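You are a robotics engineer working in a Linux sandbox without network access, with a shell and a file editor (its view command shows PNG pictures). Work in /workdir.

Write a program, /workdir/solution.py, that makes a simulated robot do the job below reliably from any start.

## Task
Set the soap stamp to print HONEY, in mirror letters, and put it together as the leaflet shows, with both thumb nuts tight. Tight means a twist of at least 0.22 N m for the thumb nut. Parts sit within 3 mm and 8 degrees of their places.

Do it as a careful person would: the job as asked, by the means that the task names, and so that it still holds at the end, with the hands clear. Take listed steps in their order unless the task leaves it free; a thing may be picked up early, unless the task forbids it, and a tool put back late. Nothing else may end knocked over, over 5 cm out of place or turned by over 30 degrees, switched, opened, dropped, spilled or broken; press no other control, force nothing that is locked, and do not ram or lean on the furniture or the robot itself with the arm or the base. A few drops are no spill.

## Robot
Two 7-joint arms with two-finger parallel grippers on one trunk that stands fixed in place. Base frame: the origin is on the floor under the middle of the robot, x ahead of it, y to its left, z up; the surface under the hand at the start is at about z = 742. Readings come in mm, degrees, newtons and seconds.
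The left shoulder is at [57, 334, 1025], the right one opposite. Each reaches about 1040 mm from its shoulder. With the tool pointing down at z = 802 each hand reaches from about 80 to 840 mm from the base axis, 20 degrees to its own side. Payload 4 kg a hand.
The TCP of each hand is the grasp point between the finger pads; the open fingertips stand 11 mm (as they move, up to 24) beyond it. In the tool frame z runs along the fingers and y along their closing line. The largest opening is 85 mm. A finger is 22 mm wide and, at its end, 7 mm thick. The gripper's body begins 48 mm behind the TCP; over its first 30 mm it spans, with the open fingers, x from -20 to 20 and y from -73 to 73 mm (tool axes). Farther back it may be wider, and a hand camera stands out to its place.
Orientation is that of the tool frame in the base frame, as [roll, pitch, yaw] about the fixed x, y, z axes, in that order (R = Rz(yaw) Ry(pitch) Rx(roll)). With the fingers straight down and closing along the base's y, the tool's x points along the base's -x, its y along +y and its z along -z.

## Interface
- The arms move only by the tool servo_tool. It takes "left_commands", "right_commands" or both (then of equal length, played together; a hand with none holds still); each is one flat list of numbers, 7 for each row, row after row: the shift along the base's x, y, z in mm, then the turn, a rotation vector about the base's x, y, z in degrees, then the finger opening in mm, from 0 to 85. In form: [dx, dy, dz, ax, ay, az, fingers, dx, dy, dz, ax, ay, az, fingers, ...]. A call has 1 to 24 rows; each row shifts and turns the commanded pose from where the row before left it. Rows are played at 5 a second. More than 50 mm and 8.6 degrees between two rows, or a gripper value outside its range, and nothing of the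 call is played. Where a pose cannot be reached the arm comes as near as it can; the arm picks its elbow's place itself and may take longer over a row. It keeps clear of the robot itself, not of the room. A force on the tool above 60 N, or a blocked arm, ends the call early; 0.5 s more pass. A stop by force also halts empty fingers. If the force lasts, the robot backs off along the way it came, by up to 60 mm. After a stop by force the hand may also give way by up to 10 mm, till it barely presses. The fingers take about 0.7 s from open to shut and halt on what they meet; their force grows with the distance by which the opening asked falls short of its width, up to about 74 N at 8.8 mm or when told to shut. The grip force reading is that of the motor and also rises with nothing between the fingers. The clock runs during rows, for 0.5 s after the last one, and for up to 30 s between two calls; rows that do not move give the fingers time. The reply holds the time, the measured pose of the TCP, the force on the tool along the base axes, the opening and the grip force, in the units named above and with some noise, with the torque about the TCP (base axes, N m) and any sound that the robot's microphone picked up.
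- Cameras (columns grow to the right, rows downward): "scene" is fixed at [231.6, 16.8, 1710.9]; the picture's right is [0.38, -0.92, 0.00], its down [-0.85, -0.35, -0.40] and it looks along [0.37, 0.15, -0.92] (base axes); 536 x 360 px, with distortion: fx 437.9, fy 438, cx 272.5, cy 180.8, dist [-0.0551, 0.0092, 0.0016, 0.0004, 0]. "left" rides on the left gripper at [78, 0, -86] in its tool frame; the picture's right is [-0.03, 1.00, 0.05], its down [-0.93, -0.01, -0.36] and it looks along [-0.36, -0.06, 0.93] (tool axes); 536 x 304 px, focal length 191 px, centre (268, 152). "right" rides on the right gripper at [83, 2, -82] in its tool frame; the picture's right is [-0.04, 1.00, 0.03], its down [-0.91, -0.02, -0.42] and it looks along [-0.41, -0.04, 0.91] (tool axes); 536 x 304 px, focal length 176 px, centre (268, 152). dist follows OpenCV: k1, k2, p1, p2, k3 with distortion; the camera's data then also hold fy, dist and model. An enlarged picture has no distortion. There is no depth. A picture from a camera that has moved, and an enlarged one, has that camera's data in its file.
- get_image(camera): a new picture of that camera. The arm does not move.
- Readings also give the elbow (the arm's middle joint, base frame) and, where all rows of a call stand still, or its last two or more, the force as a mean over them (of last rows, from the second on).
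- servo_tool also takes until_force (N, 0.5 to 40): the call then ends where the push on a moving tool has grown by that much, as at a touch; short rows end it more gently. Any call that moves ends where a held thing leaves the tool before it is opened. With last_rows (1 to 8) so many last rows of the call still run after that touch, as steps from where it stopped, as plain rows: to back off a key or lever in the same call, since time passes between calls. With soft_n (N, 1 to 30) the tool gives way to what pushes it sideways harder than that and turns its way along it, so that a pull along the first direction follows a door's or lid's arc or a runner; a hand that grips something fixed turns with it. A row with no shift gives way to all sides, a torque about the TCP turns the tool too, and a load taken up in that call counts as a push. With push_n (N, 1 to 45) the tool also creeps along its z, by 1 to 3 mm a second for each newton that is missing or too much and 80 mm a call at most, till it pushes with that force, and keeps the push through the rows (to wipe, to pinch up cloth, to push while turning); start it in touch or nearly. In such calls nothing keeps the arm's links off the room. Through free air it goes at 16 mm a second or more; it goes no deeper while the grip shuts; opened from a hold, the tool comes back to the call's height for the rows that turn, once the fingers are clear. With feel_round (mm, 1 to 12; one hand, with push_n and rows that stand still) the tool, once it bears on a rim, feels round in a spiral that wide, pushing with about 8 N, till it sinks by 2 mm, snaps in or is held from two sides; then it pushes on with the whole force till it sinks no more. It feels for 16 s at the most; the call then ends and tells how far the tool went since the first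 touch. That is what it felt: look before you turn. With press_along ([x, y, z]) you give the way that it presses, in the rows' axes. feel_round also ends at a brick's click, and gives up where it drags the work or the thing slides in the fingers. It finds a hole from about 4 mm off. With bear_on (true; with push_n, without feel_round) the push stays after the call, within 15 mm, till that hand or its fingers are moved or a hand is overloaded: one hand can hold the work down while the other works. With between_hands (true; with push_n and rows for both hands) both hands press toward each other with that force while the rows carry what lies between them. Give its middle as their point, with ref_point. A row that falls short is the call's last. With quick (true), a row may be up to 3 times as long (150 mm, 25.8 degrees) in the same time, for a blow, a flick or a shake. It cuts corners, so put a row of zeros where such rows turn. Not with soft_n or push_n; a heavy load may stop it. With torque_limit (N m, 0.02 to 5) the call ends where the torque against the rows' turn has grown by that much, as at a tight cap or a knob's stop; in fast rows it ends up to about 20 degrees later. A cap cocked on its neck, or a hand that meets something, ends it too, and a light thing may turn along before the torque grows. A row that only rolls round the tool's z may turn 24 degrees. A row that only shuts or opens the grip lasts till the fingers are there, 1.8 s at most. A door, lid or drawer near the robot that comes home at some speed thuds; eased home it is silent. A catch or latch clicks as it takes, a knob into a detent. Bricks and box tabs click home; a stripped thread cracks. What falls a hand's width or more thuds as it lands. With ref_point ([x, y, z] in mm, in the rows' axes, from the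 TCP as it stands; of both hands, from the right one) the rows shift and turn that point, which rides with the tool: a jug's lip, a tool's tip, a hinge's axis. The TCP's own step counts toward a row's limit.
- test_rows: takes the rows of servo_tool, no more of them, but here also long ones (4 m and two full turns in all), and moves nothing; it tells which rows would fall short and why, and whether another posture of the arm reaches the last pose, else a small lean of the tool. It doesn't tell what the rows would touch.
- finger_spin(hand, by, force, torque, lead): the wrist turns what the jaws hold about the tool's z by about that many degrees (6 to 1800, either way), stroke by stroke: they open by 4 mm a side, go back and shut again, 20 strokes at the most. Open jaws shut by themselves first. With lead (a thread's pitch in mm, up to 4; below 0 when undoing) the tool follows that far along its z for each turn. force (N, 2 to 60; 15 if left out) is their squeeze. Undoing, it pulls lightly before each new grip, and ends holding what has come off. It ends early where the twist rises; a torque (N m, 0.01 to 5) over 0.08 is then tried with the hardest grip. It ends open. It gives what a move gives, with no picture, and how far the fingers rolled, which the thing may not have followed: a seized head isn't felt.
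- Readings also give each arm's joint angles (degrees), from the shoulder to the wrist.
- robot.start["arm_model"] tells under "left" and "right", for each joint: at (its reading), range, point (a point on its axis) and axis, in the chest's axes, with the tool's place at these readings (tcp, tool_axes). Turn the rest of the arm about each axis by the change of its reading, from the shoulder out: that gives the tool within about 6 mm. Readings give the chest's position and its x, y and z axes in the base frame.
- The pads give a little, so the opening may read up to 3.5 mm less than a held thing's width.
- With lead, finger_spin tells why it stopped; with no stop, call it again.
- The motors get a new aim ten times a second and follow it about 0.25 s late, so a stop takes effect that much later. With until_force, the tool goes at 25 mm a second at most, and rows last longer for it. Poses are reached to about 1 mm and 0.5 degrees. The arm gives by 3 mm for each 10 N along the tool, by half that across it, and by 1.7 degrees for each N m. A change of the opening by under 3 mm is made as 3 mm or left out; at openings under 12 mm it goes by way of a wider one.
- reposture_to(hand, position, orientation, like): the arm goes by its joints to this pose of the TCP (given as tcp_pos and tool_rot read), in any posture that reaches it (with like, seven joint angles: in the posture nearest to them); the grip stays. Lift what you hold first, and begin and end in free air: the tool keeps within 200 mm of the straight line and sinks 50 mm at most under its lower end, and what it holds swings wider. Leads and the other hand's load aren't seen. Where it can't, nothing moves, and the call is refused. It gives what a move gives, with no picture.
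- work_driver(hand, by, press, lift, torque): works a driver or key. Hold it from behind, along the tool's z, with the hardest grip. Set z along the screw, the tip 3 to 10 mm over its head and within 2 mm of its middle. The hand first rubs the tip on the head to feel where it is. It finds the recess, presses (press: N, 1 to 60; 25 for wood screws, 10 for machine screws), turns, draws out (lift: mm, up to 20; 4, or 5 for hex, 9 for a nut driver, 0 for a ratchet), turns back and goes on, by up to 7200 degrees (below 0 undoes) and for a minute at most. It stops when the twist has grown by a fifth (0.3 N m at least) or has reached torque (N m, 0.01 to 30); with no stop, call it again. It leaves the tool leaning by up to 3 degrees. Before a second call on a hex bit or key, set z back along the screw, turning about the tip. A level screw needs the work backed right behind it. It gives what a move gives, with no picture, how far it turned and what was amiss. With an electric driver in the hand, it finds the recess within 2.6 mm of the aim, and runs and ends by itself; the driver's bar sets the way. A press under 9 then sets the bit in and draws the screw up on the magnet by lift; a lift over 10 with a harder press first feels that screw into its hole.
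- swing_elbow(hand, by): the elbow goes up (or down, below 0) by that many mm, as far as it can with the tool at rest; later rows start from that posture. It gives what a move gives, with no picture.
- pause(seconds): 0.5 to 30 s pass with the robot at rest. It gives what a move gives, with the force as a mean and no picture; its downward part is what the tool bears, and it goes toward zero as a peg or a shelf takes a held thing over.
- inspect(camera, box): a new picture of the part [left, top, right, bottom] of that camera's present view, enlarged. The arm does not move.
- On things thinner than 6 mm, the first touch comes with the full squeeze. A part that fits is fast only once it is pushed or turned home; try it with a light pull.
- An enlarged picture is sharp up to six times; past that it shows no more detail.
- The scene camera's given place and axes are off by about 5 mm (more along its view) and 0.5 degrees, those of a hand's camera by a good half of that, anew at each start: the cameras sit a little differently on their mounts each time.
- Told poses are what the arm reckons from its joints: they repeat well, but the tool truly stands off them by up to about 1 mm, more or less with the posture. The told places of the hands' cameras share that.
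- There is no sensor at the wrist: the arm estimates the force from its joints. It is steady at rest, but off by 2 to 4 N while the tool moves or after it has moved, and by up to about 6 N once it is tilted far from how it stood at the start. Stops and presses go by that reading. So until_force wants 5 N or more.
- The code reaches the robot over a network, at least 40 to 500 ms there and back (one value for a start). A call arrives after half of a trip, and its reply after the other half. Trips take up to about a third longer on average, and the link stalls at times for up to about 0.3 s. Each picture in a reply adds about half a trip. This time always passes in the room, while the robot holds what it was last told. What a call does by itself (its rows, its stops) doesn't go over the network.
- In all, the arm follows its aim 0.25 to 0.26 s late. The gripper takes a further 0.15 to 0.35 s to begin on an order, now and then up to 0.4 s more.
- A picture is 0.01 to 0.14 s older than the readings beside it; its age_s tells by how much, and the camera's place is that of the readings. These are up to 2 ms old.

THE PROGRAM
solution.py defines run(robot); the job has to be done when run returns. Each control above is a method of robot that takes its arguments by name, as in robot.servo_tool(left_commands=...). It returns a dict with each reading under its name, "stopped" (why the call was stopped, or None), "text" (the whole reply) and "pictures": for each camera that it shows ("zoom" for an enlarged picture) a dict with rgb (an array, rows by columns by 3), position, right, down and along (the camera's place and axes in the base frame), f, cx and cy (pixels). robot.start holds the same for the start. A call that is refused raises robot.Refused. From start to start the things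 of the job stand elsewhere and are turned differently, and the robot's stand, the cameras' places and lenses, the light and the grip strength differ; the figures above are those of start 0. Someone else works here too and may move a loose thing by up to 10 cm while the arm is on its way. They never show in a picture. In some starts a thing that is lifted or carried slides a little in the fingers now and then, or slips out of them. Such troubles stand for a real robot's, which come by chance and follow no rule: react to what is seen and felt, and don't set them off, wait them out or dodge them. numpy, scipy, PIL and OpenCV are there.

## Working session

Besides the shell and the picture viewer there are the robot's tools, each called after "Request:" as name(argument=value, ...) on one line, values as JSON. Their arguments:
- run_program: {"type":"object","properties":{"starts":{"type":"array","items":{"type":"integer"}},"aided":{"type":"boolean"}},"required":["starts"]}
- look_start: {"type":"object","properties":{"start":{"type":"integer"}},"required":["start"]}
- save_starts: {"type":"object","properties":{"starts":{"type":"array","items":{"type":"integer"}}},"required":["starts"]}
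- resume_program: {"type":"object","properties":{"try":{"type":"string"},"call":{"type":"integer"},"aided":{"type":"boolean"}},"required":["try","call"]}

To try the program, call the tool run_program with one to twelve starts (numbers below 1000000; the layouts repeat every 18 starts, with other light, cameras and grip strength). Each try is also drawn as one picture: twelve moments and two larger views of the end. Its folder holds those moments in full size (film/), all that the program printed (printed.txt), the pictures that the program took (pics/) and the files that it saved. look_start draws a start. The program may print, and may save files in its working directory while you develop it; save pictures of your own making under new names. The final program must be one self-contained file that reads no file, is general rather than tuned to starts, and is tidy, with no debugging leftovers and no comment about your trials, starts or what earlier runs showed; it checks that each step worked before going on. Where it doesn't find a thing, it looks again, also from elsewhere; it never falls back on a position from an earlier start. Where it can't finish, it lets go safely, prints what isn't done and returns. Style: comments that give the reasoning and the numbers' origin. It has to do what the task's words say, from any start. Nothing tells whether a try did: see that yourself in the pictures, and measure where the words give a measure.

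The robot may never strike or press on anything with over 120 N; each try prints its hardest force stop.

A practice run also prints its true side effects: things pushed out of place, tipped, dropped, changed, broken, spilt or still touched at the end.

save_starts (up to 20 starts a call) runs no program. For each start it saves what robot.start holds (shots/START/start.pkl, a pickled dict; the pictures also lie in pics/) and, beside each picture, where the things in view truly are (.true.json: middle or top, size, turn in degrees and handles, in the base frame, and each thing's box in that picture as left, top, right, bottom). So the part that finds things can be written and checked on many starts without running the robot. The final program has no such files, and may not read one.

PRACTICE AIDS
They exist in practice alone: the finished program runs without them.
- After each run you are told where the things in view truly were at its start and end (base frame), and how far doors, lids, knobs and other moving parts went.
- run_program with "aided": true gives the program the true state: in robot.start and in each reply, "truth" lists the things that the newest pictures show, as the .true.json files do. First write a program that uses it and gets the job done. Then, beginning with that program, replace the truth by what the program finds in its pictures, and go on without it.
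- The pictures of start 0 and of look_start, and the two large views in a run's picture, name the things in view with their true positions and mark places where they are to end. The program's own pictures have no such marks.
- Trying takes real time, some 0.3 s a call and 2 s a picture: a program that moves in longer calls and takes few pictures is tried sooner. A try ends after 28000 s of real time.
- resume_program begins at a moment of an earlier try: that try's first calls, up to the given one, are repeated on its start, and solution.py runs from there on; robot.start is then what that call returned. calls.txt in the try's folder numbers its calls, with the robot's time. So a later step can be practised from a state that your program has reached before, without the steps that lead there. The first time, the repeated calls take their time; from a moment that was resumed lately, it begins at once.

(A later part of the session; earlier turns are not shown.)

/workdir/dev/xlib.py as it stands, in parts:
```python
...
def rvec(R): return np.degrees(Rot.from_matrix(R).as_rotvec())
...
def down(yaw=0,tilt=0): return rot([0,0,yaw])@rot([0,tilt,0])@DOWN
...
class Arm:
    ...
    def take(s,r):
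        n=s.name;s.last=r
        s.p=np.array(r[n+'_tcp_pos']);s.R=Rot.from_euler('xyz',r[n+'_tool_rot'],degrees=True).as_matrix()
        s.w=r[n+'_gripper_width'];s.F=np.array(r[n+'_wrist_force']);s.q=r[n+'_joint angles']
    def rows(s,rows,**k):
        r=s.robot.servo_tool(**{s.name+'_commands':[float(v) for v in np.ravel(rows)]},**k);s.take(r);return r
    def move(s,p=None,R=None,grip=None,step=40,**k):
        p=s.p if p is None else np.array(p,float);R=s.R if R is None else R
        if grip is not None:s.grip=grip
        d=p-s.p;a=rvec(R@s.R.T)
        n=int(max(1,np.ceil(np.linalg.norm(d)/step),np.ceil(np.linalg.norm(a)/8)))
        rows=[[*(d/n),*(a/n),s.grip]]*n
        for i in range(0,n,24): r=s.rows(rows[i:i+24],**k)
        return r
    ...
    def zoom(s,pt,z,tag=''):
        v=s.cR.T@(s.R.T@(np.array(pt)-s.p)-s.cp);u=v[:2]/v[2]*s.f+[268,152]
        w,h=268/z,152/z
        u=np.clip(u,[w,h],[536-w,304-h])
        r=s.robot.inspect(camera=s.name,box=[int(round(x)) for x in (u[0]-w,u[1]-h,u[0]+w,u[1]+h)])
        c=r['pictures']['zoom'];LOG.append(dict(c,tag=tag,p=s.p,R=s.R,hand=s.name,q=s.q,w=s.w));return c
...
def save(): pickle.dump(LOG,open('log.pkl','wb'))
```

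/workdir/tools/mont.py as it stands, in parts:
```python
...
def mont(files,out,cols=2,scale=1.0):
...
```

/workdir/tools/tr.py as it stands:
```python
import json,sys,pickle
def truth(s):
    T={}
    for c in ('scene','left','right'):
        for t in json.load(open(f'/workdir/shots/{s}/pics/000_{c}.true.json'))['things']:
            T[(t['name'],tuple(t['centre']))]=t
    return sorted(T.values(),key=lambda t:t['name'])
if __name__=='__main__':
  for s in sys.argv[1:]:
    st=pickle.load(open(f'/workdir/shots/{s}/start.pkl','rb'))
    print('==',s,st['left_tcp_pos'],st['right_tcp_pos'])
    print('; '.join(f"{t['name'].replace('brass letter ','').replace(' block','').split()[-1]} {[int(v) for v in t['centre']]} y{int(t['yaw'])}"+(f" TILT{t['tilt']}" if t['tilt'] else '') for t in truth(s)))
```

View /workdir/pics/a.png

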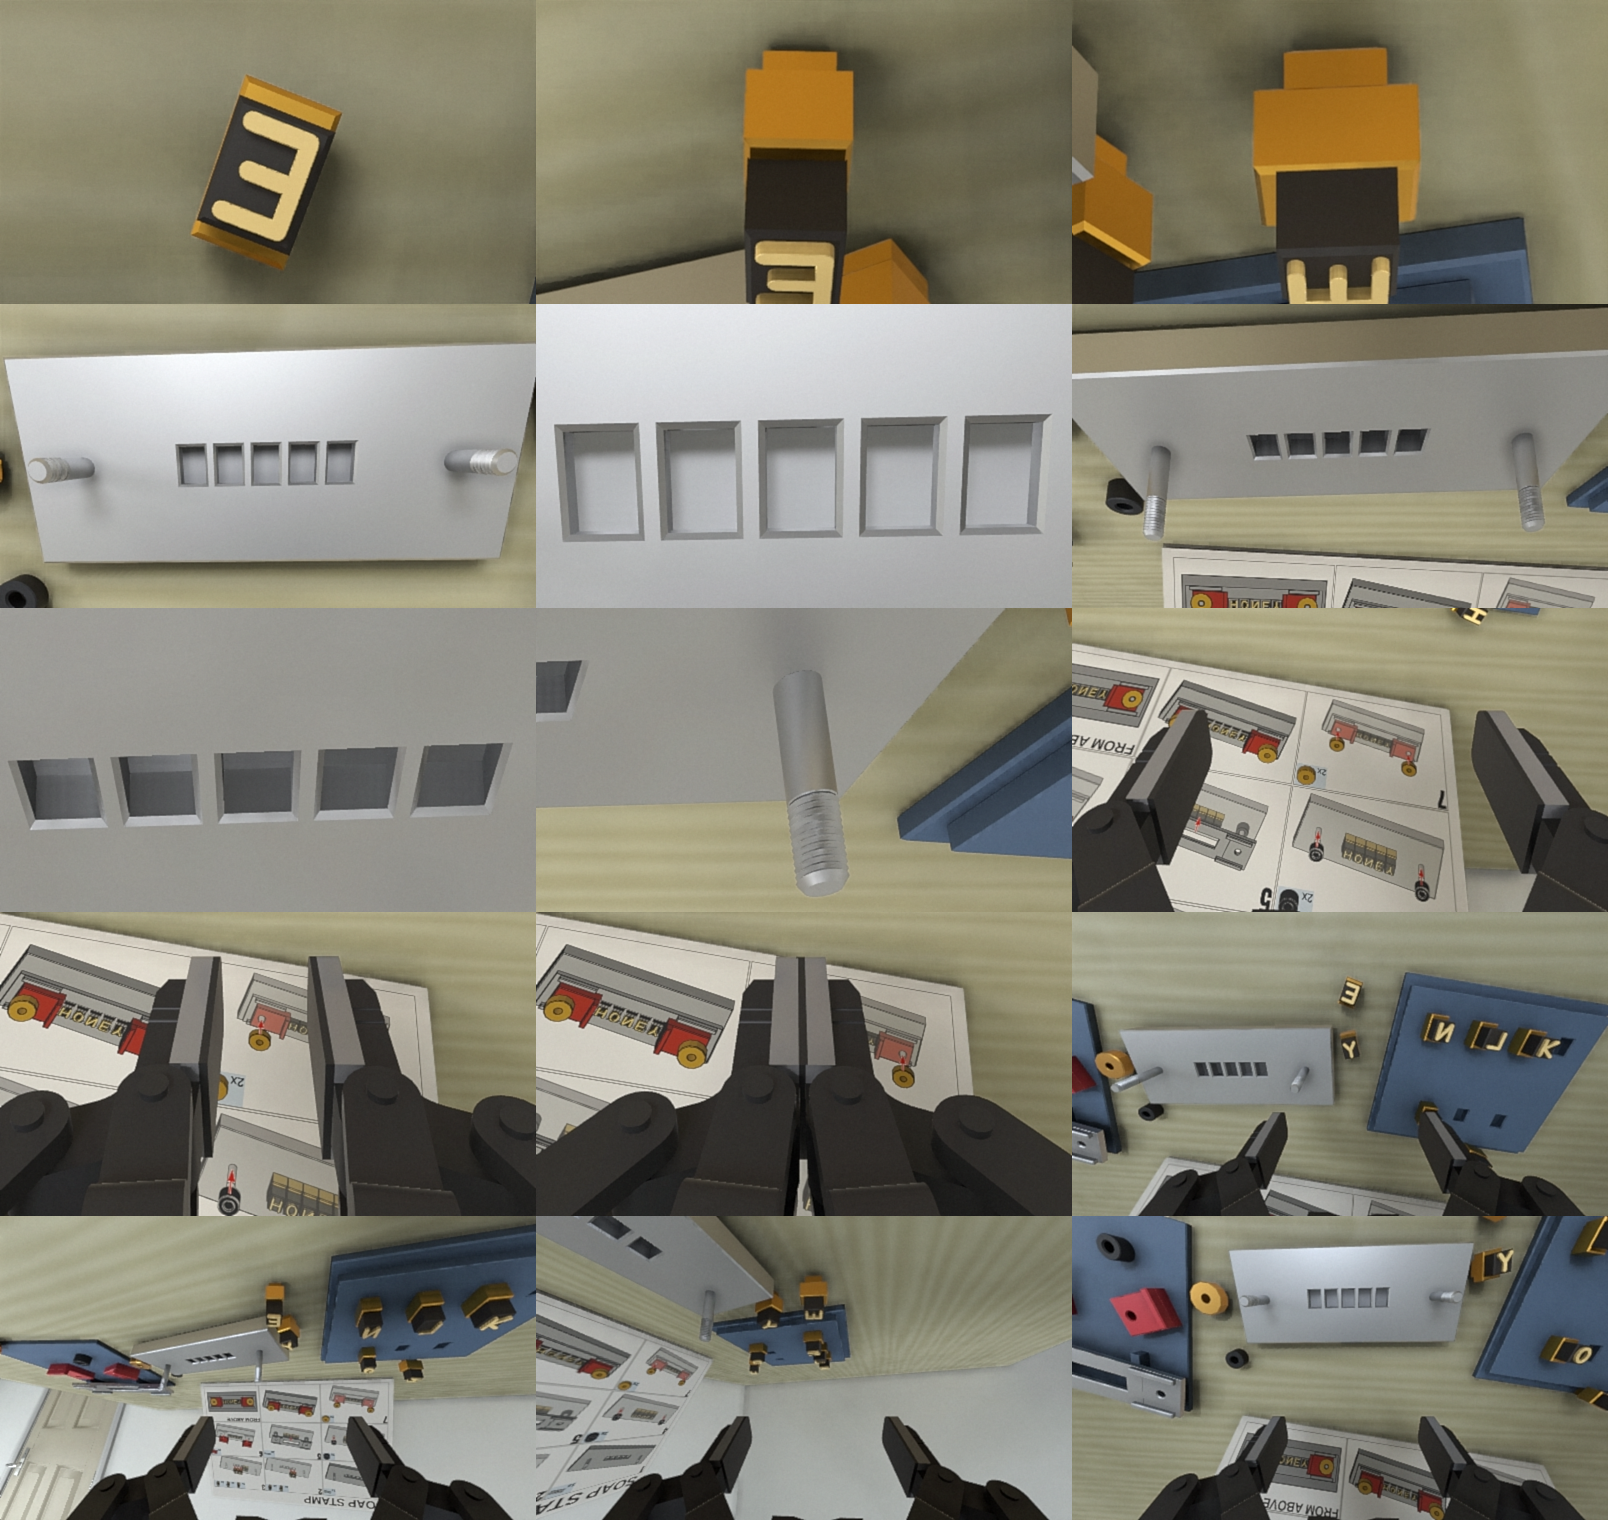

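View /workdir/pics/b.png

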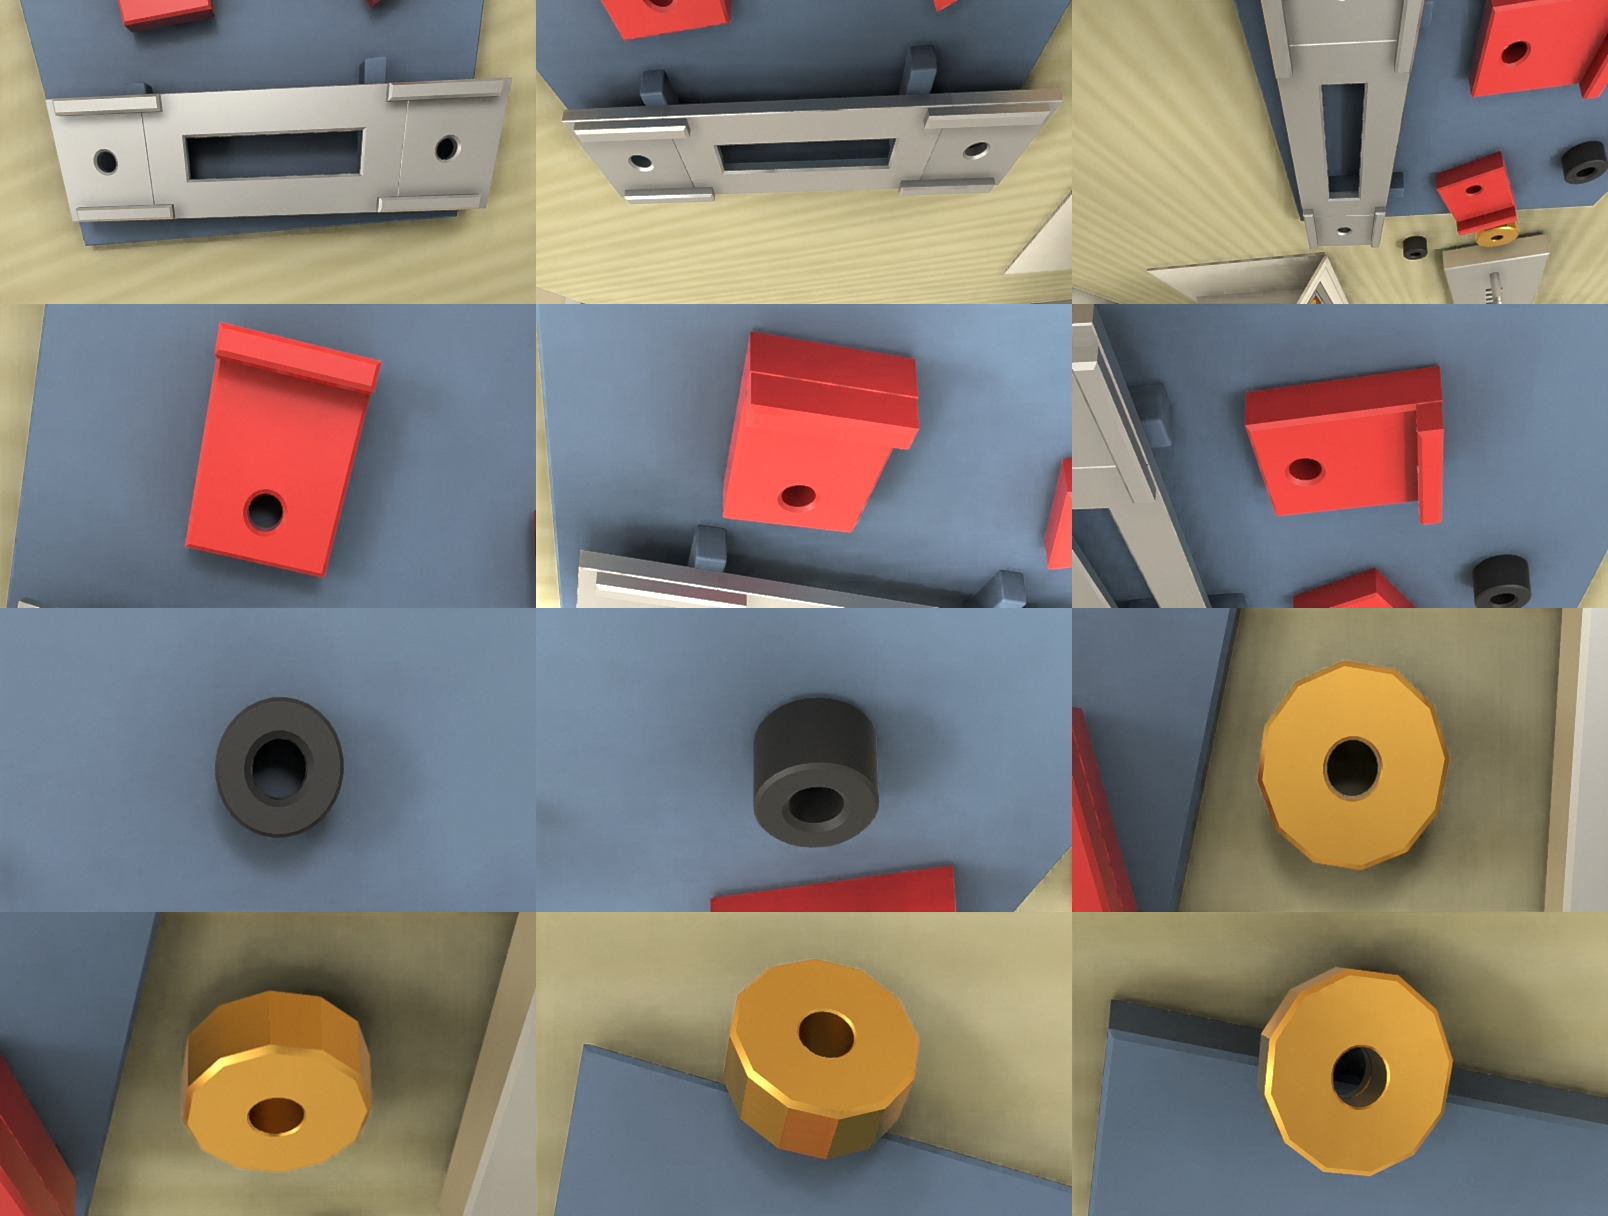

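View /workdir/runs/003_start0/film.png

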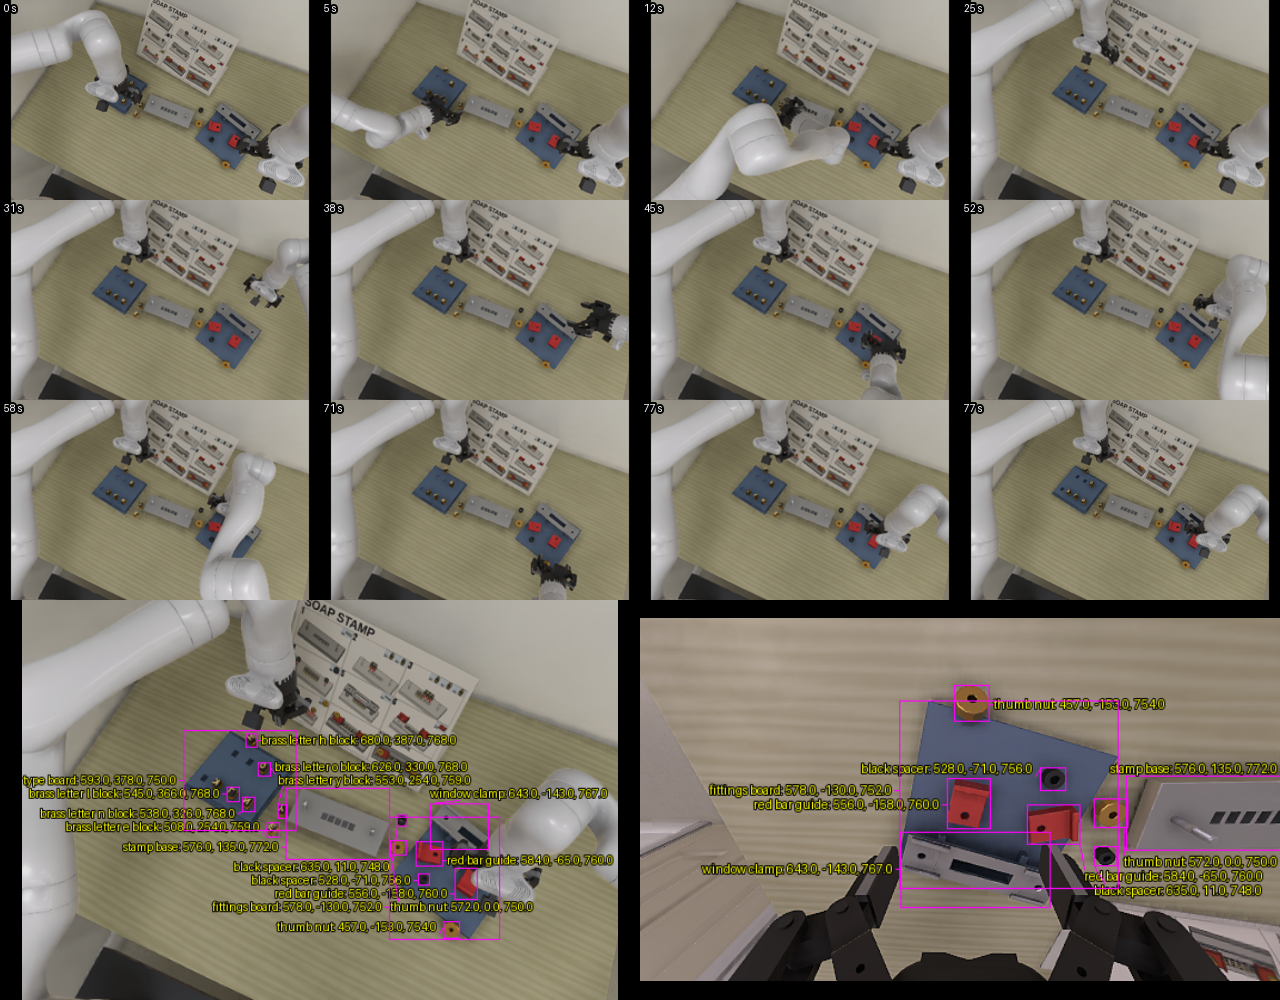

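Request:
save_starts(starts=[18,19,20,21,22,23,24,25,26,27,28,29,30,31,32,33,34,35,36,37])

```text
shots/18: start.pkl, pics/000_scene.true.json, pics/000_right.true.json, pics/000_left.true.json
shots/19: start.pkl, pics/000_scene.true.json, pics/000_right.true.json, pics/000_left.true.json
shots/20: start.pkl, pics/000_scene.true.json, pics/000_right.true.json, pics/000_left.true.json
shots/21: start.pkl, pics/000_scene.true.json, pics/000_right.true.json, pics/000_left.true.json
shots/22: start.pkl, pics/000_scene.true.json, pics/000_right.true.json, pics/000_left.true.json
shots/23: start.pkl, pics/000_scene.true.json, pics/000_right.true.json, pics/000_left.true.json
shots/24: start.pkl, pics/000_scene.true.json, pics/000_right.true.json, pics/000_left.true.json
shots/25: start.pkl, pics/000_scene.true.json, pics/000_right.true.json, pics/000_left.true.json
shots/26: start.pkl, pics/000_scene.true.json, pics/000_right.true.json, pics/000_left.true.json
shots/27: start.pkl, pics/000_scene.true.json, pics/000_right.true.json, pics/000_left.true.json
shots/28: start.pkl, pics/000_scene.true.json, pics/000_right.true.json, pics/000_left.true.json
shots/29: start.pkl, pics/000_scene.true.json, pics/000_right.true.json, pics/000_left.true.json
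shots/30: start.pkl, pics/000_scene.true.json, pics/000_right.true.json, pics/000_left.true.json
shots/31: start.pkl, pics/000_scene.true.json, pics/000_right.true.json, pics/000_left.true.json
shots/32: start.pkl, pics/000_scene.true.json, pics/000_right.true.json, pics/000_left.true.json
shots/33: start.pkl, pics/000_scene.true.json, pics/000_right.true.json, pics/000_left.true.json
shots/34: start.pkl, pics/000_scene.true.json, pics/000_right.true.json, pics/000_left.true.json
shots/35: start.pkl, pics/000_scene.true.json, pics/000_right.true.json, pics/000_left.true.json
shots/36: start.pkl, pics/000_scene.true.json, pics/000_right.true.json, pics/000_left.true.json
shots/37: start.pkl, pics/000_scene.true.json, pics/000_right.true.json, pics/000_left.true.json
```

Request:
save_starts(starts=[38,39,40,41,42,43,44,45,46,47,48,49,50,51,52,53,54,55,56,57])

```text
shots/38: start.pkl, pics/000_scene.true.json, pics/000_right.true.json, pics/000_left.true.json
shots/39: start.pkl, pics/000_scene.true.json, pics/000_right.true.json, pics/000_left.true.json
shots/40: start.pkl, pics/000_scene.true.json, pics/000_right.true.json, pics/000_left.true.json
shots/41: start.pkl, pics/000_scene.true.json, pics/000_right.true.json, pics/000_left.true.json
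shots/42: start.pkl, pics/000_scene.true.json, pics/000_right.true.json, pics/000_left.true.json
shots/43: start.pkl, pics/000_scene.true.json, pics/000_right.true.json, pics/000_left.true.json
shots/44: start.pkl, pics/000_scene.true.json, pics/000_right.true.json, pics/000_left.true.json
shots/45: start.pkl, pics/000_scene.true.json, pics/000_right.true.json, pics/000_left.true.json
shots/46: start.pkl, pics/000_scene.true.json, pics/000_right.true.json, pics/000_left.true.json
shots/47: start.pkl, pics/000_scene.true.json, pics/000_right.true.json, pics/000_left.true.json
shots/48: start.pkl, pics/000_scene.true.json, pics/000_right.true.json, pics/000_left.true.json
shots/49: start.pkl, pics/000_scene.true.json, pics/000_right.true.json, pics/000_left.true.json
shots/50: start.pkl, pics/000_scene.true.json, pics/000_right.true.json, pics/000_left.true.json
shots/51: start.pkl, pics/000_scene.true.json, pics/000_right.true.json, pics/000_left.true.json
shots/52: start.pkl, pics/000_scene.true.json, pics/000_right.true.json, pics/000_left.true.json
shots/53: start.pkl, pics/000_scene.true.json, pics/000_right.true.json, pics/000_left.true.json
shots/54: start.pkl, pics/000_scene.true.json, pics/000_right.true.json, pics/000_left.true.json
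shots/55: start.pkl, pics/000_scene.true.json, pics/000_right.true.json, pics/000_left.true.json
shots/56: start.pkl, pics/000_scene.true.json, pics/000_right.true.json, pics/000_left.true.json
shots/57: start.pkl, pics/000_scene.true.json, pics/000_right.true.json, pics/000_left.true.json
```

```bash
cd /workdir && python3 tools/tr.py 18 36 19; python3 - <<'E'
import sys;sys.path.insert(0,'tools')
from tr import truth
import numpy as np,json
S={};P={}
for s in range(58):
    for t in truth(s):
        P.setdefault(t['name'],[]).append(t['centre'])
        if t['tilt']: S.setdefault(t['name'],[]).append((s,t['tilt']))
for k,v in S.items(): print(k,len(v),[x for x in v if x[1]!=90 or 'letter' not in k])
for k,v in P.items(): print(k,len(v),np.min(v,0),np.max(v,0))
import pickle
from scipy.spatial.transform import Rotation as Rot
A=[]
for s in range(58):
    st=pickle.load(open(f'shots/{s}/start.pkl','rb'))
    for h in ('left','right'):
        c=st['pictures'][h];R=Rot.from_euler('xyz',st[h+'_tool_rot'],degrees=True).as_matrix()
        A.append([*(R.T@(c['position']-np.array(st[h+'_tcp_pos']))),*(R.T@c['along']),c['f'],*c['rgb'].shape[:2],'dist' in c,abs(st[h+'_tool_rot'][2]),st[h+'_joint angles'][6]])
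np.set_printoptions(precision=2,suppress=True,linewidth=150)
print(np.min(A,0),np.max(A,0),np.mean(A,0),np.std(A,0),sep='\n')
E
```

```text
== 18 [491.1, 233.4, 1054.6] [520.3, -156.4, 1025.1]
spacer [528, -71, 756] y174; spacer [635, 11, 748] y-17; e [508, 254, 759] y68; h [680, 387, 768] y153; k [552, 406, 768] y-100; l [545, 366, 768] y80; n [538, 326, 768] y80; o [626, 330, 768] y80; y [553, 254, 759] y101; board [578, -130, 752] y-107; guide [584, -65, 760] y-80; guide [556, -158, 760] y-14; base [576, 135, 772] y-91; nut [572, 0, 750] y124; nut [457, -153, 754] y87 TILT43; clamp [643, -143, 767] y70
== 36 [572.5, 357.2, 999.1] [524.2, -141.4, 991.0]
spacer [528, -71, 756] y174; spacer [635, 11, 748] y-17; e [508, 254, 759] y68; h [680, 387, 768] y153; k [552, 406, 768] y-100; l [545, 366, 768] y80; n [538, 326, 768] y80; o [626, 330, 768] y80; y [553, 254, 759] y101; board [578, -130, 752] y-107; guide [584, -65, 760] y-80; guide [556, -159, 760] y-14; base [576, 134, 772] y-91; nut [572, -1, 750] y124; nut [457, -153, 754] y86 TILT41; clamp [643, -143, 767] y70
== 19 [536.8, 83.0, 1014.6] [454.8, -297.9, 1045.6]
spacer [662, -156, 764] y7; spacer [541, -243, 764] y130; e [777, 246, 756] y65 TILT90; h [555, 197, 761] y175 TILT77; k [628, 292, 776] y-101; l [618, 250, 776] y79; n [640, 150, 767] y172; o [767, 164, 756] y37 TILT90; y [799, 214, 760] y25 TILT90; guide [623, -186, 768] y-58; guide [619, -265, 768] y-110; base [670, 16, 781] y23; nut [581, -126, 765] y-15; nut [610, -319, 765] y19; board [670, 262, 757] y-101; clamp [698, -242, 775] y69
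thumb nut 11 [(0, 43), (2, 38), (11, 10), (18, 43), (20, 38), (29, 10), (36, 41), (38, 37), (47, 11), (54, 43), (56, 37)]
brass letter e block 13 [(49, 104)]
brass letter h block 16 [(19, 77), (37, 81)]
brass letter o block 14 []
brass letter n block 11 []
brass letter y block 10 [(9, 106), (27, 104), (45, 105)]
black spacer 116 [ 500. -349.  738.] [788.  23. 764.]
brass letter e block 58 [508. -13. 750.] [811. 481. 768.]
brass letter h block 58 [465.  41. 739.] [809. 402. 770.]
brass letter k block 55 [552. 174. 756.] [660. 439. 776.]
brass letter l block 55 [545. 136. 756.] [646. 400. 776.]
brass letter n block 58 [485.  98. 746.] [769. 383. 770.]
brass letter o block 58 [537.  89. 746.] [808. 400. 768.]
brass letter y block 58 [522. 151. 748.] [823. 438. 772.]
red bar guide 116 [ 524. -396.  749.] [695.  32. 768.]
stamp base 58 [ 541. -138.  760.] [719. 187. 781.]
thumb nut 116 [ 456. -420.  742.] [750.  44. 765.]
type board 30 [592. 139. 739.] [696. 425. 757.]
window clamp 58 [ 643. -331.  756.] [757. -19. 775.]
fittings board 29 [ 578. -326.  741.] [696. -41. 759.]
[  72.36   -6.44  -87.1    -0.51   -0.07    0.86  165.5   304.    536.      0.    179.7  -156.7 ]
[ 85.15   6.88 -79.1   -0.35   0.07   0.94 210.   304.   536.     0.   180.   166.5 ]
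[ 78.68   0.18 -83.25  -0.43  -0.     0.9  188.42 304.   536.     0.   179.95 114.53]
[ 3.09  3.75  2.17  0.04  0.04  0.02 12.99  0.    0.    0.    0.06 87.11]
```

```bash
cd /workdir && cat dev/xlib.py - > solution.py <<'E'
def run(robot):
    L=Arm(robot,'left');Rr=Arm(robot,'right')
    T={}
    for t in robot.start['truth']: T.setdefault(t['name'],[]).append(t)
    b=np.array(T['stamp base'][0]['centre'])-[0,0,10]
    print(robot.test_rows(left_commands=[100,0,-100,0,0,0,85, 0,0,0,0,0,170,85, 0,0,0,0,0,170,85, 0,0,0,0,0,40,85, 500,0,0,0,0,0,85]))
    print(robot.test_rows(left_commands=[100,0,-100,0,0,0,85, 0,0,0,0,0,170,85]))
    for A in (L,Rr):
        home=A.p.copy()
        for g in (85,60,40,30,20,14,0):
            A.move(grip=g);A.take(robot.pause(seconds=.5))
            print(g,A.w,A.p)
            if g>45:
                A.zoom(A.p+A.R@[0,g/2+3,0],5,'fing');A.zoom(A.p+A.R@[0,-g/2-3,0],5,'fing')
            else: A.zoom(A.p+A.R@[5,0,8],4,'fing')
        A.move(grip=85)
        for i in range(4):
            A.rows([[0.3,0,0,0,0,0,85]]);print('small',A.p)
        sg=1 if A.q[6]>0 else -1
        for yaw,tilt,dist in [(0,0,220),(0,0,300),(0,-30,220),(0,20,220),(45,0,220),(90,0,220),(90,-25,220),(90,25,220),(135,0,220),(180,0,220),(180,25,220),(180,50,220),(225,0,220),(270,0,220),(270,25,220),(135,0,220),(0,0,220)]:
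            R=down(yaw*sg,tilt);tp=b-R@(A.cp+[0,0,dist])
            A.move(tp,R);e1=A.p-tp;a1=rvec(A.R@R.T)
            A.take(robot.pause(seconds=.5))
            print(yaw,tilt,np.round(e1,1),np.round(A.p-tp,1),np.round(a1,2),np.round(rvec(A.R@R.T),2),A.q,A.F)
            A.zoom(b,1.5 if yaw%180 else 2.2,'base');A.zoom(b,4 if yaw%180 else 6,'base')
        A.move(home*[.8,1.4,1],down())
    save()
E
```

```text
(no output)
```

Request:
run_program(starts=[0], aided=true)

```text
start 0: the program ran to its end; ended at 190 s after 196 calls; force stops 0; side effects: none; picture: runs/006_start0/film.png
truly, at the start (base frame, mm): stamp base middle [576.0, 135.0, 772.0], turned -91.0 degrees; brass letter h block middle [680.0, 387.0, 768.0], turned 153.0 degrees; brass letter o block middle [626.0, 330.0, 768.0], turned 80.0 degrees; brass letter n block middle [538.0, 326.0, 768.0], turned 80.0 degrees; brass letter e block middle [508.0, 254.0, 759.0], turned 68.0 degrees; brass letter y block middle [553.0, 254.0, 759.0], turned 101.0 degrees; window clamp middle [643.0, -143.0, 767.0], turned 70.0 degrees; black spacer middle [528.0, -71.0, 756.0], turned 174.0 degrees; red bar guide middle [584.0, -65.0, 760.0], turned -80.0 degrees; black spacer middle [635.0, 11.0, 748.0], turned -17.0 degrees; red bar guide middle [556.0, -158.0, 760.0], turned -14.0 degrees; thumb nut middle [572.0, 0.0, 750.0], turned 124.0 degrees; thumb nut middle [457.0, -153.0, 754.0], turned 87.0 degrees; brass letter l block middle [545.0, 366.0, 768.0], turned 80.0 degrees; brass letter k block middle [552.0, 406.0, 768.0], turned -100.0 degrees; type board middle [593.0, 378.0, 750.0], turned -100.0 degrees
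truly, at the end (base frame, mm): stamp base middle [576.0, 135.0, 772.0], turned -91.0 degrees; brass letter h block middle [680.0, 387.0, 768.0], turned 153.0 degrees; brass letter o block middle [626.0, 330.0, 768.0], turned 80.0 degrees; brass letter n block middle [538.0, 326.0, 768.0], turned 80.0 degrees; brass letter e block middle [508.0, 254.0, 759.0], turned 68.0 degrees; brass letter y block middle [553.0, 254.0, 759.0], turned 101.0 degrees; window clamp middle [643.0, -143.0, 767.0], turned 70.0 degrees; black spacer middle [528.0, -71.0, 756.0], turned 174.0 degrees; red bar guide middle [584.0, -65.0, 760.0], turned -80.0 degrees; black spacer middle [635.0, 11.0, 748.0], turned -17.0 degrees; red bar guide middle [556.0, -158.0, 760.0], turned -14.0 degrees; thumb nut middle [572.0, 0.0, 750.0], turned 124.0 degrees; thumb nut middle [457.0, -153.0, 754.0], turned 87.0 degrees; brass letter l block middle [545.0, 366.0, 768.0], turned 80.0 degrees; brass letter k block middle [552.0, 406.0, 768.0], turned -100.0 degrees; type board middle [593.0, 378.0, 750.0], turned -100.0 degrees
. ] [36.3, 73.5, -37.0, 1.3, 36.8, 105.1, 142.9] [0.5 2.7 0.4]
0 0 [-31.8 -41.2 -54. ] [-31.7 -41.5 -54. ] [ 0.3 -0.3  0. ] [ 0.3 -0.3  0. ] [36.3, 73.5, -37.0, 1.2, 36.8, 105.1, 142.9] [0.4 2.9 0.1]
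0 -30 [0.1 0.5 0.9] [ 0.5  0.4 -0.4] [ 0.09 -0.1   0.05] [ 0.  -0.1 -0. ] [41.1, 47.9, -22.1, 67.5, 49.6, 57.5, 101.7] [ 0.1  2.7 -1.1]
0 20 [-65.1   0.5  32.1] [-64.9   0.3  32.4] [ 1.00e-01 -2.62e+01 -1.00e-02] [ 1.00e-01 -2.63e+01 -1.00e-02] [39.6, 75.1, -30.6, 3.6, 34.3, 97.0, 139.2] [0.7 2.2 0.8]
45 0 [ -2.2 -55.9  -5. ] [ -2.2 -55.8  -4.9] [  2.62  -5.77 -41.06] [  2.62  -5.77 -41.16] [40.1, 75.6, -30.7, 2.3, 34.2, 97.4, 143.2] [ 0.6  2.  -0.1]
90 0 [ 44.4 -68.8  -4. ] [ 44.4 -68.7  -4.2] [  4.45  -4.04 -70.27] [  4.45  -4.04 -70.27] [41.0, 75.4, -28.9, 2.5, 31.4, 97.4, 157.8] [ 0.6  3.5 -1.9]
90 -25 [ 16.7  -1.2 -10.9] [ 16.7  -1.  -10.7] [ -6.55   4.27 -25.84] [ -6.57   4.18 -25.88] [16.9, 76.2, -94.9, 49.7, 81.2, 84.7, 175.4] [-1.4  4.7 -2.1]
90 25 [  16.5 -116.6   59.6] [  16.4 -116.7   59.6] [ 42.44  -7.29 -25.81] [ 42.44  -7.29 -25.81] [17.6, 78.4, -100.8, 49.4, 86.9, 87.9, 175.0] [-1.   4.5 -2.5]
135 0 [ 76.1 -44.   10.4] [ 76.2 -44.1  10.7] [ 17.98   5.87 -70.87] [ 17.98   5.87 -70.87] [17.9, 79.4, -103.3, 49.2, 89.3, 89.3, 175.1] [-1.   4.6 -1.7]
180 0 [102.5  14.   10.6] [102.5  14.   10.6] [  16.07   13.76 -115.39] [  16.07   13.76 -115.39] [17.9, 79.4, -103.3, 49.2, 89.3, 89.3, 175.1] [-0.9  4.6 -1.8]
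180 25 [152.8  12.4  58. ] [152.7  12.5  58.1] [  41.14   29.36 -110.34] [  41.14   29.36 -110.34] [17.6, 79.5, -103.3, 49.7, 89.1, 89.2, 175.4] [-1.1  4.2 -2. ]
180 50 [176.8  12.4 121.8] [177.   12.3 122.1] [  65.48   44.13 -101.28] [  65.59   43.98 -101.34] [18.1, 80.5, -105.7, 49.9, 91.9, 90.8, 175.1] [-0.5  4.1 -1.4]
225 0 [78.5 71.9  8.9] [78.5 71.9  9. ] [  11.49   21.82 -159.26] [  11.6    21.74 -159.28] [18.1, 80.5, -105.7, 49.9, 91.9, 90.8, 175.1] [-0.5  4.  -1.4]
270 0 [ 0.7 -0.1  1.2] [0.6 0.2 1.5] [ 0.2 -0.3 -0.1] [ 0.2 -0.3  0.1] [16.1, 76.3, -96.5, 49.5, 83.9, 103.5, 23.1] [1.  3.9 0.5]
270 25 [-0.6  0.1 -0.3] [-0.1 -0.1 -0.5] [-0.2  -0.09  0.16] [-0.4 -0.   0.2] [-9.5, 88.0, -104.8, 79.7, 82.5, 81.7, 19.3] [ 0.   3.  -0.8]
135 0 [0.2 0.  0.6] [ 0.2 -0.1  0.3] [-0.07 -0.21 -0.3 ] [-0.07 -0.21 -0.2 ] [40.9, 75.2, -84.7, 20.3, 80.1, 102.0, -106.7] [-0.1  1.8  0.8]
0 0 [-92.5  39.3  -0.9] [-92.1  39.2  -0.4] [ 7.00e-02 -2.40e-01  8.74e+01] [-1.00e-02 -3.10e-01  8.74e+01] [45.0, 76.4, -86.7, 1.3, 86.4, 103.2, -138.8] [-0.8  1.1  1.1]
```

```bash
cd /workdir && cut -c1-900 runs/*4_start0/printed.txt runs/006_start0/printed.txt 2>/dev/null | head -32; ls runs
```

```text
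{'stopped': None, 'text': 'left hand would fall short: row 5 (row 5: joint 7 at its end (1 is at the shoulder); short by 377.0 mm and 0.0 degrees; no clear posture reaches the last pose from here)', 'left hand would fall short': 'row 5 (row 5: joint 7 at its end (1 is at the shoulder); short by 377.0 mm and 0.0 degrees; no clear posture reaches the last pose from here)', 'truth': [{'name': 'stamp base', 'centre': [576.0, 135.0, 772.0], 'size': [203.0, 81.0, 61.0], 'yaw': -91.0, 'tilt': 0, 'foot_top_z': [742.0, 803.0]}, {'name': 'brass letter h block', 'centre': [680.0, 387.0, 768.0], 'size': [14.0, 22.0, 36.0], 'yaw': 153.0, 'tilt': 0, 'foot_top_z': [750.0, 785.0]}, {'name': 'brass letter o block', 'centre': [626.0, 330.0, 768.0], 'size': [14.0, 22.0, 36.0], 'yaw': 80.0, 'tilt': 0, 'foot_top_z': [750.0, 785.0]}, {'name': 'brass letter n block', 'centre': [538.0, 326.0, 768.0], 'size': [1
{'stopped': None, 'text': 'every row is in reach', 'every row is in reach': '', 'truth': [{'name': 'stamp base', 'centre': [576.0, 135.0, 772.0], 'size': [203.0, 81.0, 61.0], 'yaw': -91.0, 'tilt': 0, 'foot_top_z': [742.0, 803.0]}, {'name': 'brass letter h block', 'centre': [680.0, 387.0, 768.0], 'size': [14.0, 22.0, 36.0], 'yaw': 153.0, 'tilt': 0, 'foot_top_z': [750.0, 785.0]}, {'name': 'brass letter o block', 'centre': [626.0, 330.0, 768.0], 'size': [14.0, 22.0, 36.0], 'yaw': 80.0, 'tilt': 0, 'foot_top_z': [750.0, 785.0]}, {'name': 'brass letter n block', 'centre': [538.0, 326.0, 768.0], 'size': [14.0, 22.0, 36.0], 'yaw': 80.0, 'tilt': 0, 'foot_top_z': [750.0, 785.0]}, {'name': 'brass letter e block', 'centre': [508.0, 254.0, 759.0], 'size': [14.0, 22.0, 36.0], 'yaw': 68.0, 'tilt': 0, 'foot_top_z': [742.0, 777.0]}, {'name': 'brass letter y block', 'centre': [553.0, 254.0, 759.0], 'size'
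85 85.2 [ 474.6  264.9 1004. ]
60 60.4 [ 474.6  265.  1004. ]
40 40.4 [ 474.6  265.  1004. ]
30 30.4 [ 474.6  265.  1004. ]
20 20.4 [ 474.6  265.  1004. ]
14 14.4 [ 474.6  264.9 1004. ]
0 0.0 [ 474.6  265.  1004. ]
small [ 474.6  264.9 1004. ]
small [ 474.6  265.  1004. ]
small [ 475.6  265.3 1003.9]
small [ 475.6  265.3 1004. ]
0 0 [ 0.1 -0.7 -0.5] [-0.4 -0.5 -0.1] [ 0.1  0.2 -0. ] [-0.  -0.1  0. ] [-1.1, 59.9, -54.6, 55.1, 45.3, 82.7, 138.7] [-0.4 -1.   0.5]
0 0 [0.7 0.5 0.2] [ 0.6  0.5 -0.5] [-0.1 -0.1 -0. ] [-0.  -0.1  0. ] [1.5, 56.1, -54.9, 45.2, 42.9, 93.0, 142.9] [ 0.4 -0.3 -1. ]
0 -30 [ 0.  -0.6  0.6] [ 0.5 -0.6  0.3] [ 0.09  0.2  -0.15] [ 0.09  0.3  -0.15] [-1.8, 33.7, -44.0, 106.4, 68.0, 41.1, 96.8] [ 1.8 -0.6  0.7]
0 20 [-15.4   0.8   5.5] [-15.1   1.    5.9] [-0.09 -6.    0.23] [ 0.01 -6.1   0.2 ] [14.6, 78.5, -48.2, 3.7, 43.1, 112.3, 161.1] [ 0.1 -0.1  0.4]
45 0 [-0.2  0.1 -0.1] [-0.2  0.1 -0.2] [-0.21  0.21  0.1 ] [-0.21  0.21  0.1 ] [-6.6, 52.7, -45.8, 66.0, 35.8, 75.0, 98.9] [ 0.1 -0.8  0.5]
90 0 [ 0.1 -0.   0.5] [ 0.2 -0.3  0.2] [-0.  -0.2 -0.2] [-0.  -0.1 -0.4] [-8.1, 43.1, -37.9, 81.1, 27.6, 65.0, 56.6] [ 1.  -1.7 -0.3]
90 -25 [-0.3  0.5 -0.4] [-0.3  0.7 -0.3] [-0.1 -0.   0.4] [-0.1 -0.   0.4] [19.2, 50.2, -26.2, 63.0, 38.5, 89.1, 42.7] [-0.1 -1.   0.3]
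90 25 [ 0.1 -1.8 -0.2] [ 0.1 -1.7 -0.2] [ 0.3 -0.  -0.1] [ 0.3 -0.  -0.1] [-34.1, 53.5, -50.8, 87.6, 17.5, 52.4, 77.6] [ 0.7 -0.9 -0.5]
135 0 [0.1 0.5 0.9] [0.2 0.  0.8] [0.14 0.   0.3 ] [0.07 0.07 0.1 ] [0.6, 34.6, -25.5, 91.5, 16.9, 57.8, 13.7] [-0.2 -0.6 -0.7]
180 0 [-0.4  1.  -0.1] [-0.3  1.   0.1] [-0.  -0.1 -0.2] [-0.  -0.1 -0.2] [14.9, 32.4, -13.5, 92.7, 8.7, 55.8, -31.2] [ 0.1 -0.4 -0.4]
180 25 [ 0.   0.9 -0.2] [ 0.1  0.5 -0.3] [-0.09  0.1   0.16] [-0.   0.1  0.1] [52.3, 25.1, 20.3, 127.6, 35.0, 10.0, -69.0] [ 0.9 -0.9 -0.4]
180 50 [-0.5  0.1  0. ] [-0.5 -0.2  0.2] [ 0.19 -0.    0.13] [ 0.26 -0.    0.21] [18.9, 72.6, -56.1, 144.9, 120.7, 105.1, -166.2] [ 1.9 -0.9  0.4]
225 0 [ 0.2 -0.9  0.3] [ 0.1 -0.6 -0.1] [-0.21  0.07  0.1 ] [-0.14 -0.14  0.  ] [-6.4, 65.8, -85.4, 81.6, 65.5, 89.1, -119.1] [0.4 0.3 1.3]
270 0 [-0.4 -0.5 -0.2] [ 0.   0.3 -0.1] [0.3 0.  0.1] [ 0.3 -0.1 -0. ] [0.2, 65.0, -76.5, 66.8, 62.0, 88.6, -153.6] [-0.3 -0.5 -0.1]
270 25 [1.2 0.9 0.2] [ 0.1 -0.2  0.3] [-0.    0.09  0.44] [-0.1   0.09 -0.06] [27.8, 73.6, -59.2, 37.2, 68.7, 107.2, -147.7] [-0.2 -0.2  1.9]
135 0 [-0.7  0.3 -0.7] [-0.6  0.  -0.8] [-0.21 -0.21  0.2 ] [-0.07 -0.21  0.4 ] [-22.0, 67.8, -92.3, 91.2, 67.9, 91.4, -25.3] [-0.2 -1.  -0.3]
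0 0 [-0.4  0.5 -1. ] [-0.3  0.8 -0.6] [ 0.3 -0.  -0.2] [ 0.3 -0.2  0. ] [-4.8, 75.7, -94.4, 55.0, 81.0, 101.8, 128.3] [-1.1 -1.1 -0.4]
85 85.2 [ 426.5 -172.2 1083.8]
60 60.4 [ 426.5 -172.2 1083.9]
002_start0
003_start0
006_start0
```

```bash
cd /workdir && python3 - <<'E'
import pickle,numpy as np
np.set_printoptions(precision=1,suppress=True,linewidth=170)
for s in (0,1,2,3,13,17,18,31,35):
    st=pickle.load(open(f'shots/{s}/start.pkl','rb'))
    m=st['arm_model']
    print(s,st['chest position'],np.round(st['chest axes'][0],3),m['left']['point'][0],m['right']['point'][0],np.array(st['left_joint angles']),np.array(st['right_joint angles']))
E
cat > tools/ortho.py <<'E'
import numpy as np,cv2,pickle
def proj(c,P):
    v=(P-c['position'])@np.array([c['right'],c['down'],c['along']]).T
    return v[...,:2]/v[...,2:]*c['f']+[c['cx'],c['cy']]
def ortho(c,o,ex,ey,w,h,res,grid=5):
    u,v=np.meshgrid(np.arange(-w/2,w/2,res),np.arange(h/2,-h/2,-res))
    P=np.array(o)+u[...,None]*ex+v[...,None]*ey
    q=proj(c,P).astype(np.float32)-.5
    im=cv2.remap(c['rgb'][...,::-1].copy(),q[...,0],q[...,1],cv2.INTER_CUBIC)
    if grid:
        for x in np.arange(-(w//2//grid)*grid,w/2,grid):
            for y in np.arange(-(h//2//grid)*grid,h/2,grid):
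                cv2.circle(im,(int(round((x+w/2)/res)),int(round((h/2-y)/res))),2 if x==0 and y==0 else 1,(0,255,0),-1)
    return im
E
python3 - <<'E'
import sys;sys.path.insert(0,'tools')
from ortho import *;from mont import mont
L=pickle.load(open('runs/003_start0/log.pkl','rb'))
Z=[c for c in L if c['f']>250]
def ax(a): a=np.radians(a);return np.array([np.cos(a),np.sin(a),0]),np.array([-np.sin(a),np.cos(a),0])
ims=[ortho(Z[0],[508,254,777.5],*ax(68),50,40,.08),ortho(Z[4],[576,135,762],*ax(-91),80,64,.128),ortho(Z[14],[556,-158,760],*ax(-14),80,64,.128),ortho(Z[11],[643,-143,768],*ax(70),220,176,.352,10)]
mont(ims,'pics/a.png',2)
E
```

```text
0 [0.0, -0.1, 1024.9] [1. 0. 0.] [60.0, 330.0, -128.4] [60.0, -330.0, -128.4] [-34.9  34.3 -71.5  92.1  33.1  77.8 139.2] [-16.   19.4 -54.9  84.6  15.8  84.1 140.9]
1 [0.1, 0.2, 1025.0] [ 1. -0.  0.] [60.0, 330.0, -128.4] [60.0, -330.0, -128.4] [ -12.7    7.3   24.9  103.6   -3.3   69.8 -141.4] [-47.   34.9 -86.   90.2  34.8  87.4 140.1]
2 [0.0, 0.3, 1024.7] [1. 0. 0.] [60.0, 330.0, -128.4] [60.0, -330.0, -128.4] [ -5.5  34.1 -43.9  81.2  23.8  74.2 140.2] [  27.4   41.6   63.9   78.   -37.    82.6 -145. ]
3 [-0.1, -0.1, 1024.9] [ 1. -0.  0.] [60.0, 330.0, -128.4] [60.0, -330.0, -128.4] [ 20.7  22.8 -19.   71.7   7.3  86.7 141.3] [  36.2   29.4   68.2   87.4  -27.5   81.8 -146.5]
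13 [0.3, -0.1, 1024.6] [ 1. -0.  0.] [60.0, 330.0, -128.4] [60.0, -330.0, -128.4] [ 13.2  35.4 -26.3  68.3  15.1  79.7 142.1] [  36.8   28.4   73.2   87.6  -27.3   84.2 -142.7]
17 [0.1, -0.1, 1024.8] [ 1. -0.  0.] [60.0, 330.0, -128.4] [60.0, -330.0, -128.4] [134.7 -44.7  79.7  88.9  44.4  97.9 128.7] [ 14.1  21.5 -24.5  78.8   8.9  81.6 141.6]
18 [0.2, 0.0, 1024.8] [1. 0. 0.] [60.0, 330.0, -128.4] [60.0, -330.0, -128.4] [-26.8  32.5 -67.8  81.1  29.9  85.9 140.3] [ -1.9  31.  -38.7  75.4  19.1  79.9 144. ]
31 [-0.1, -0.0, 1024.8] [ 1. -0.  0.] [60.0, 330.0, -128.4] [60.0, -330.0, -128.4] [ 25.3  38.7 -17.2  45.4  10.7  97.  142.5] [  36.8   28.5   74.2   88.4  -27.2   83.9 -141.4]
35 [0.1, -0.1, 1024.9] [1. 0. 0.] [60.0, 330.0, -128.4] [60.0, -330.0, -128.4] [-39.8  33.2 -75.5  91.9  32.5  80.4 141.1] [ -2.3  19.5 -40.6  82.6  12.6  82.6 141.8]
```

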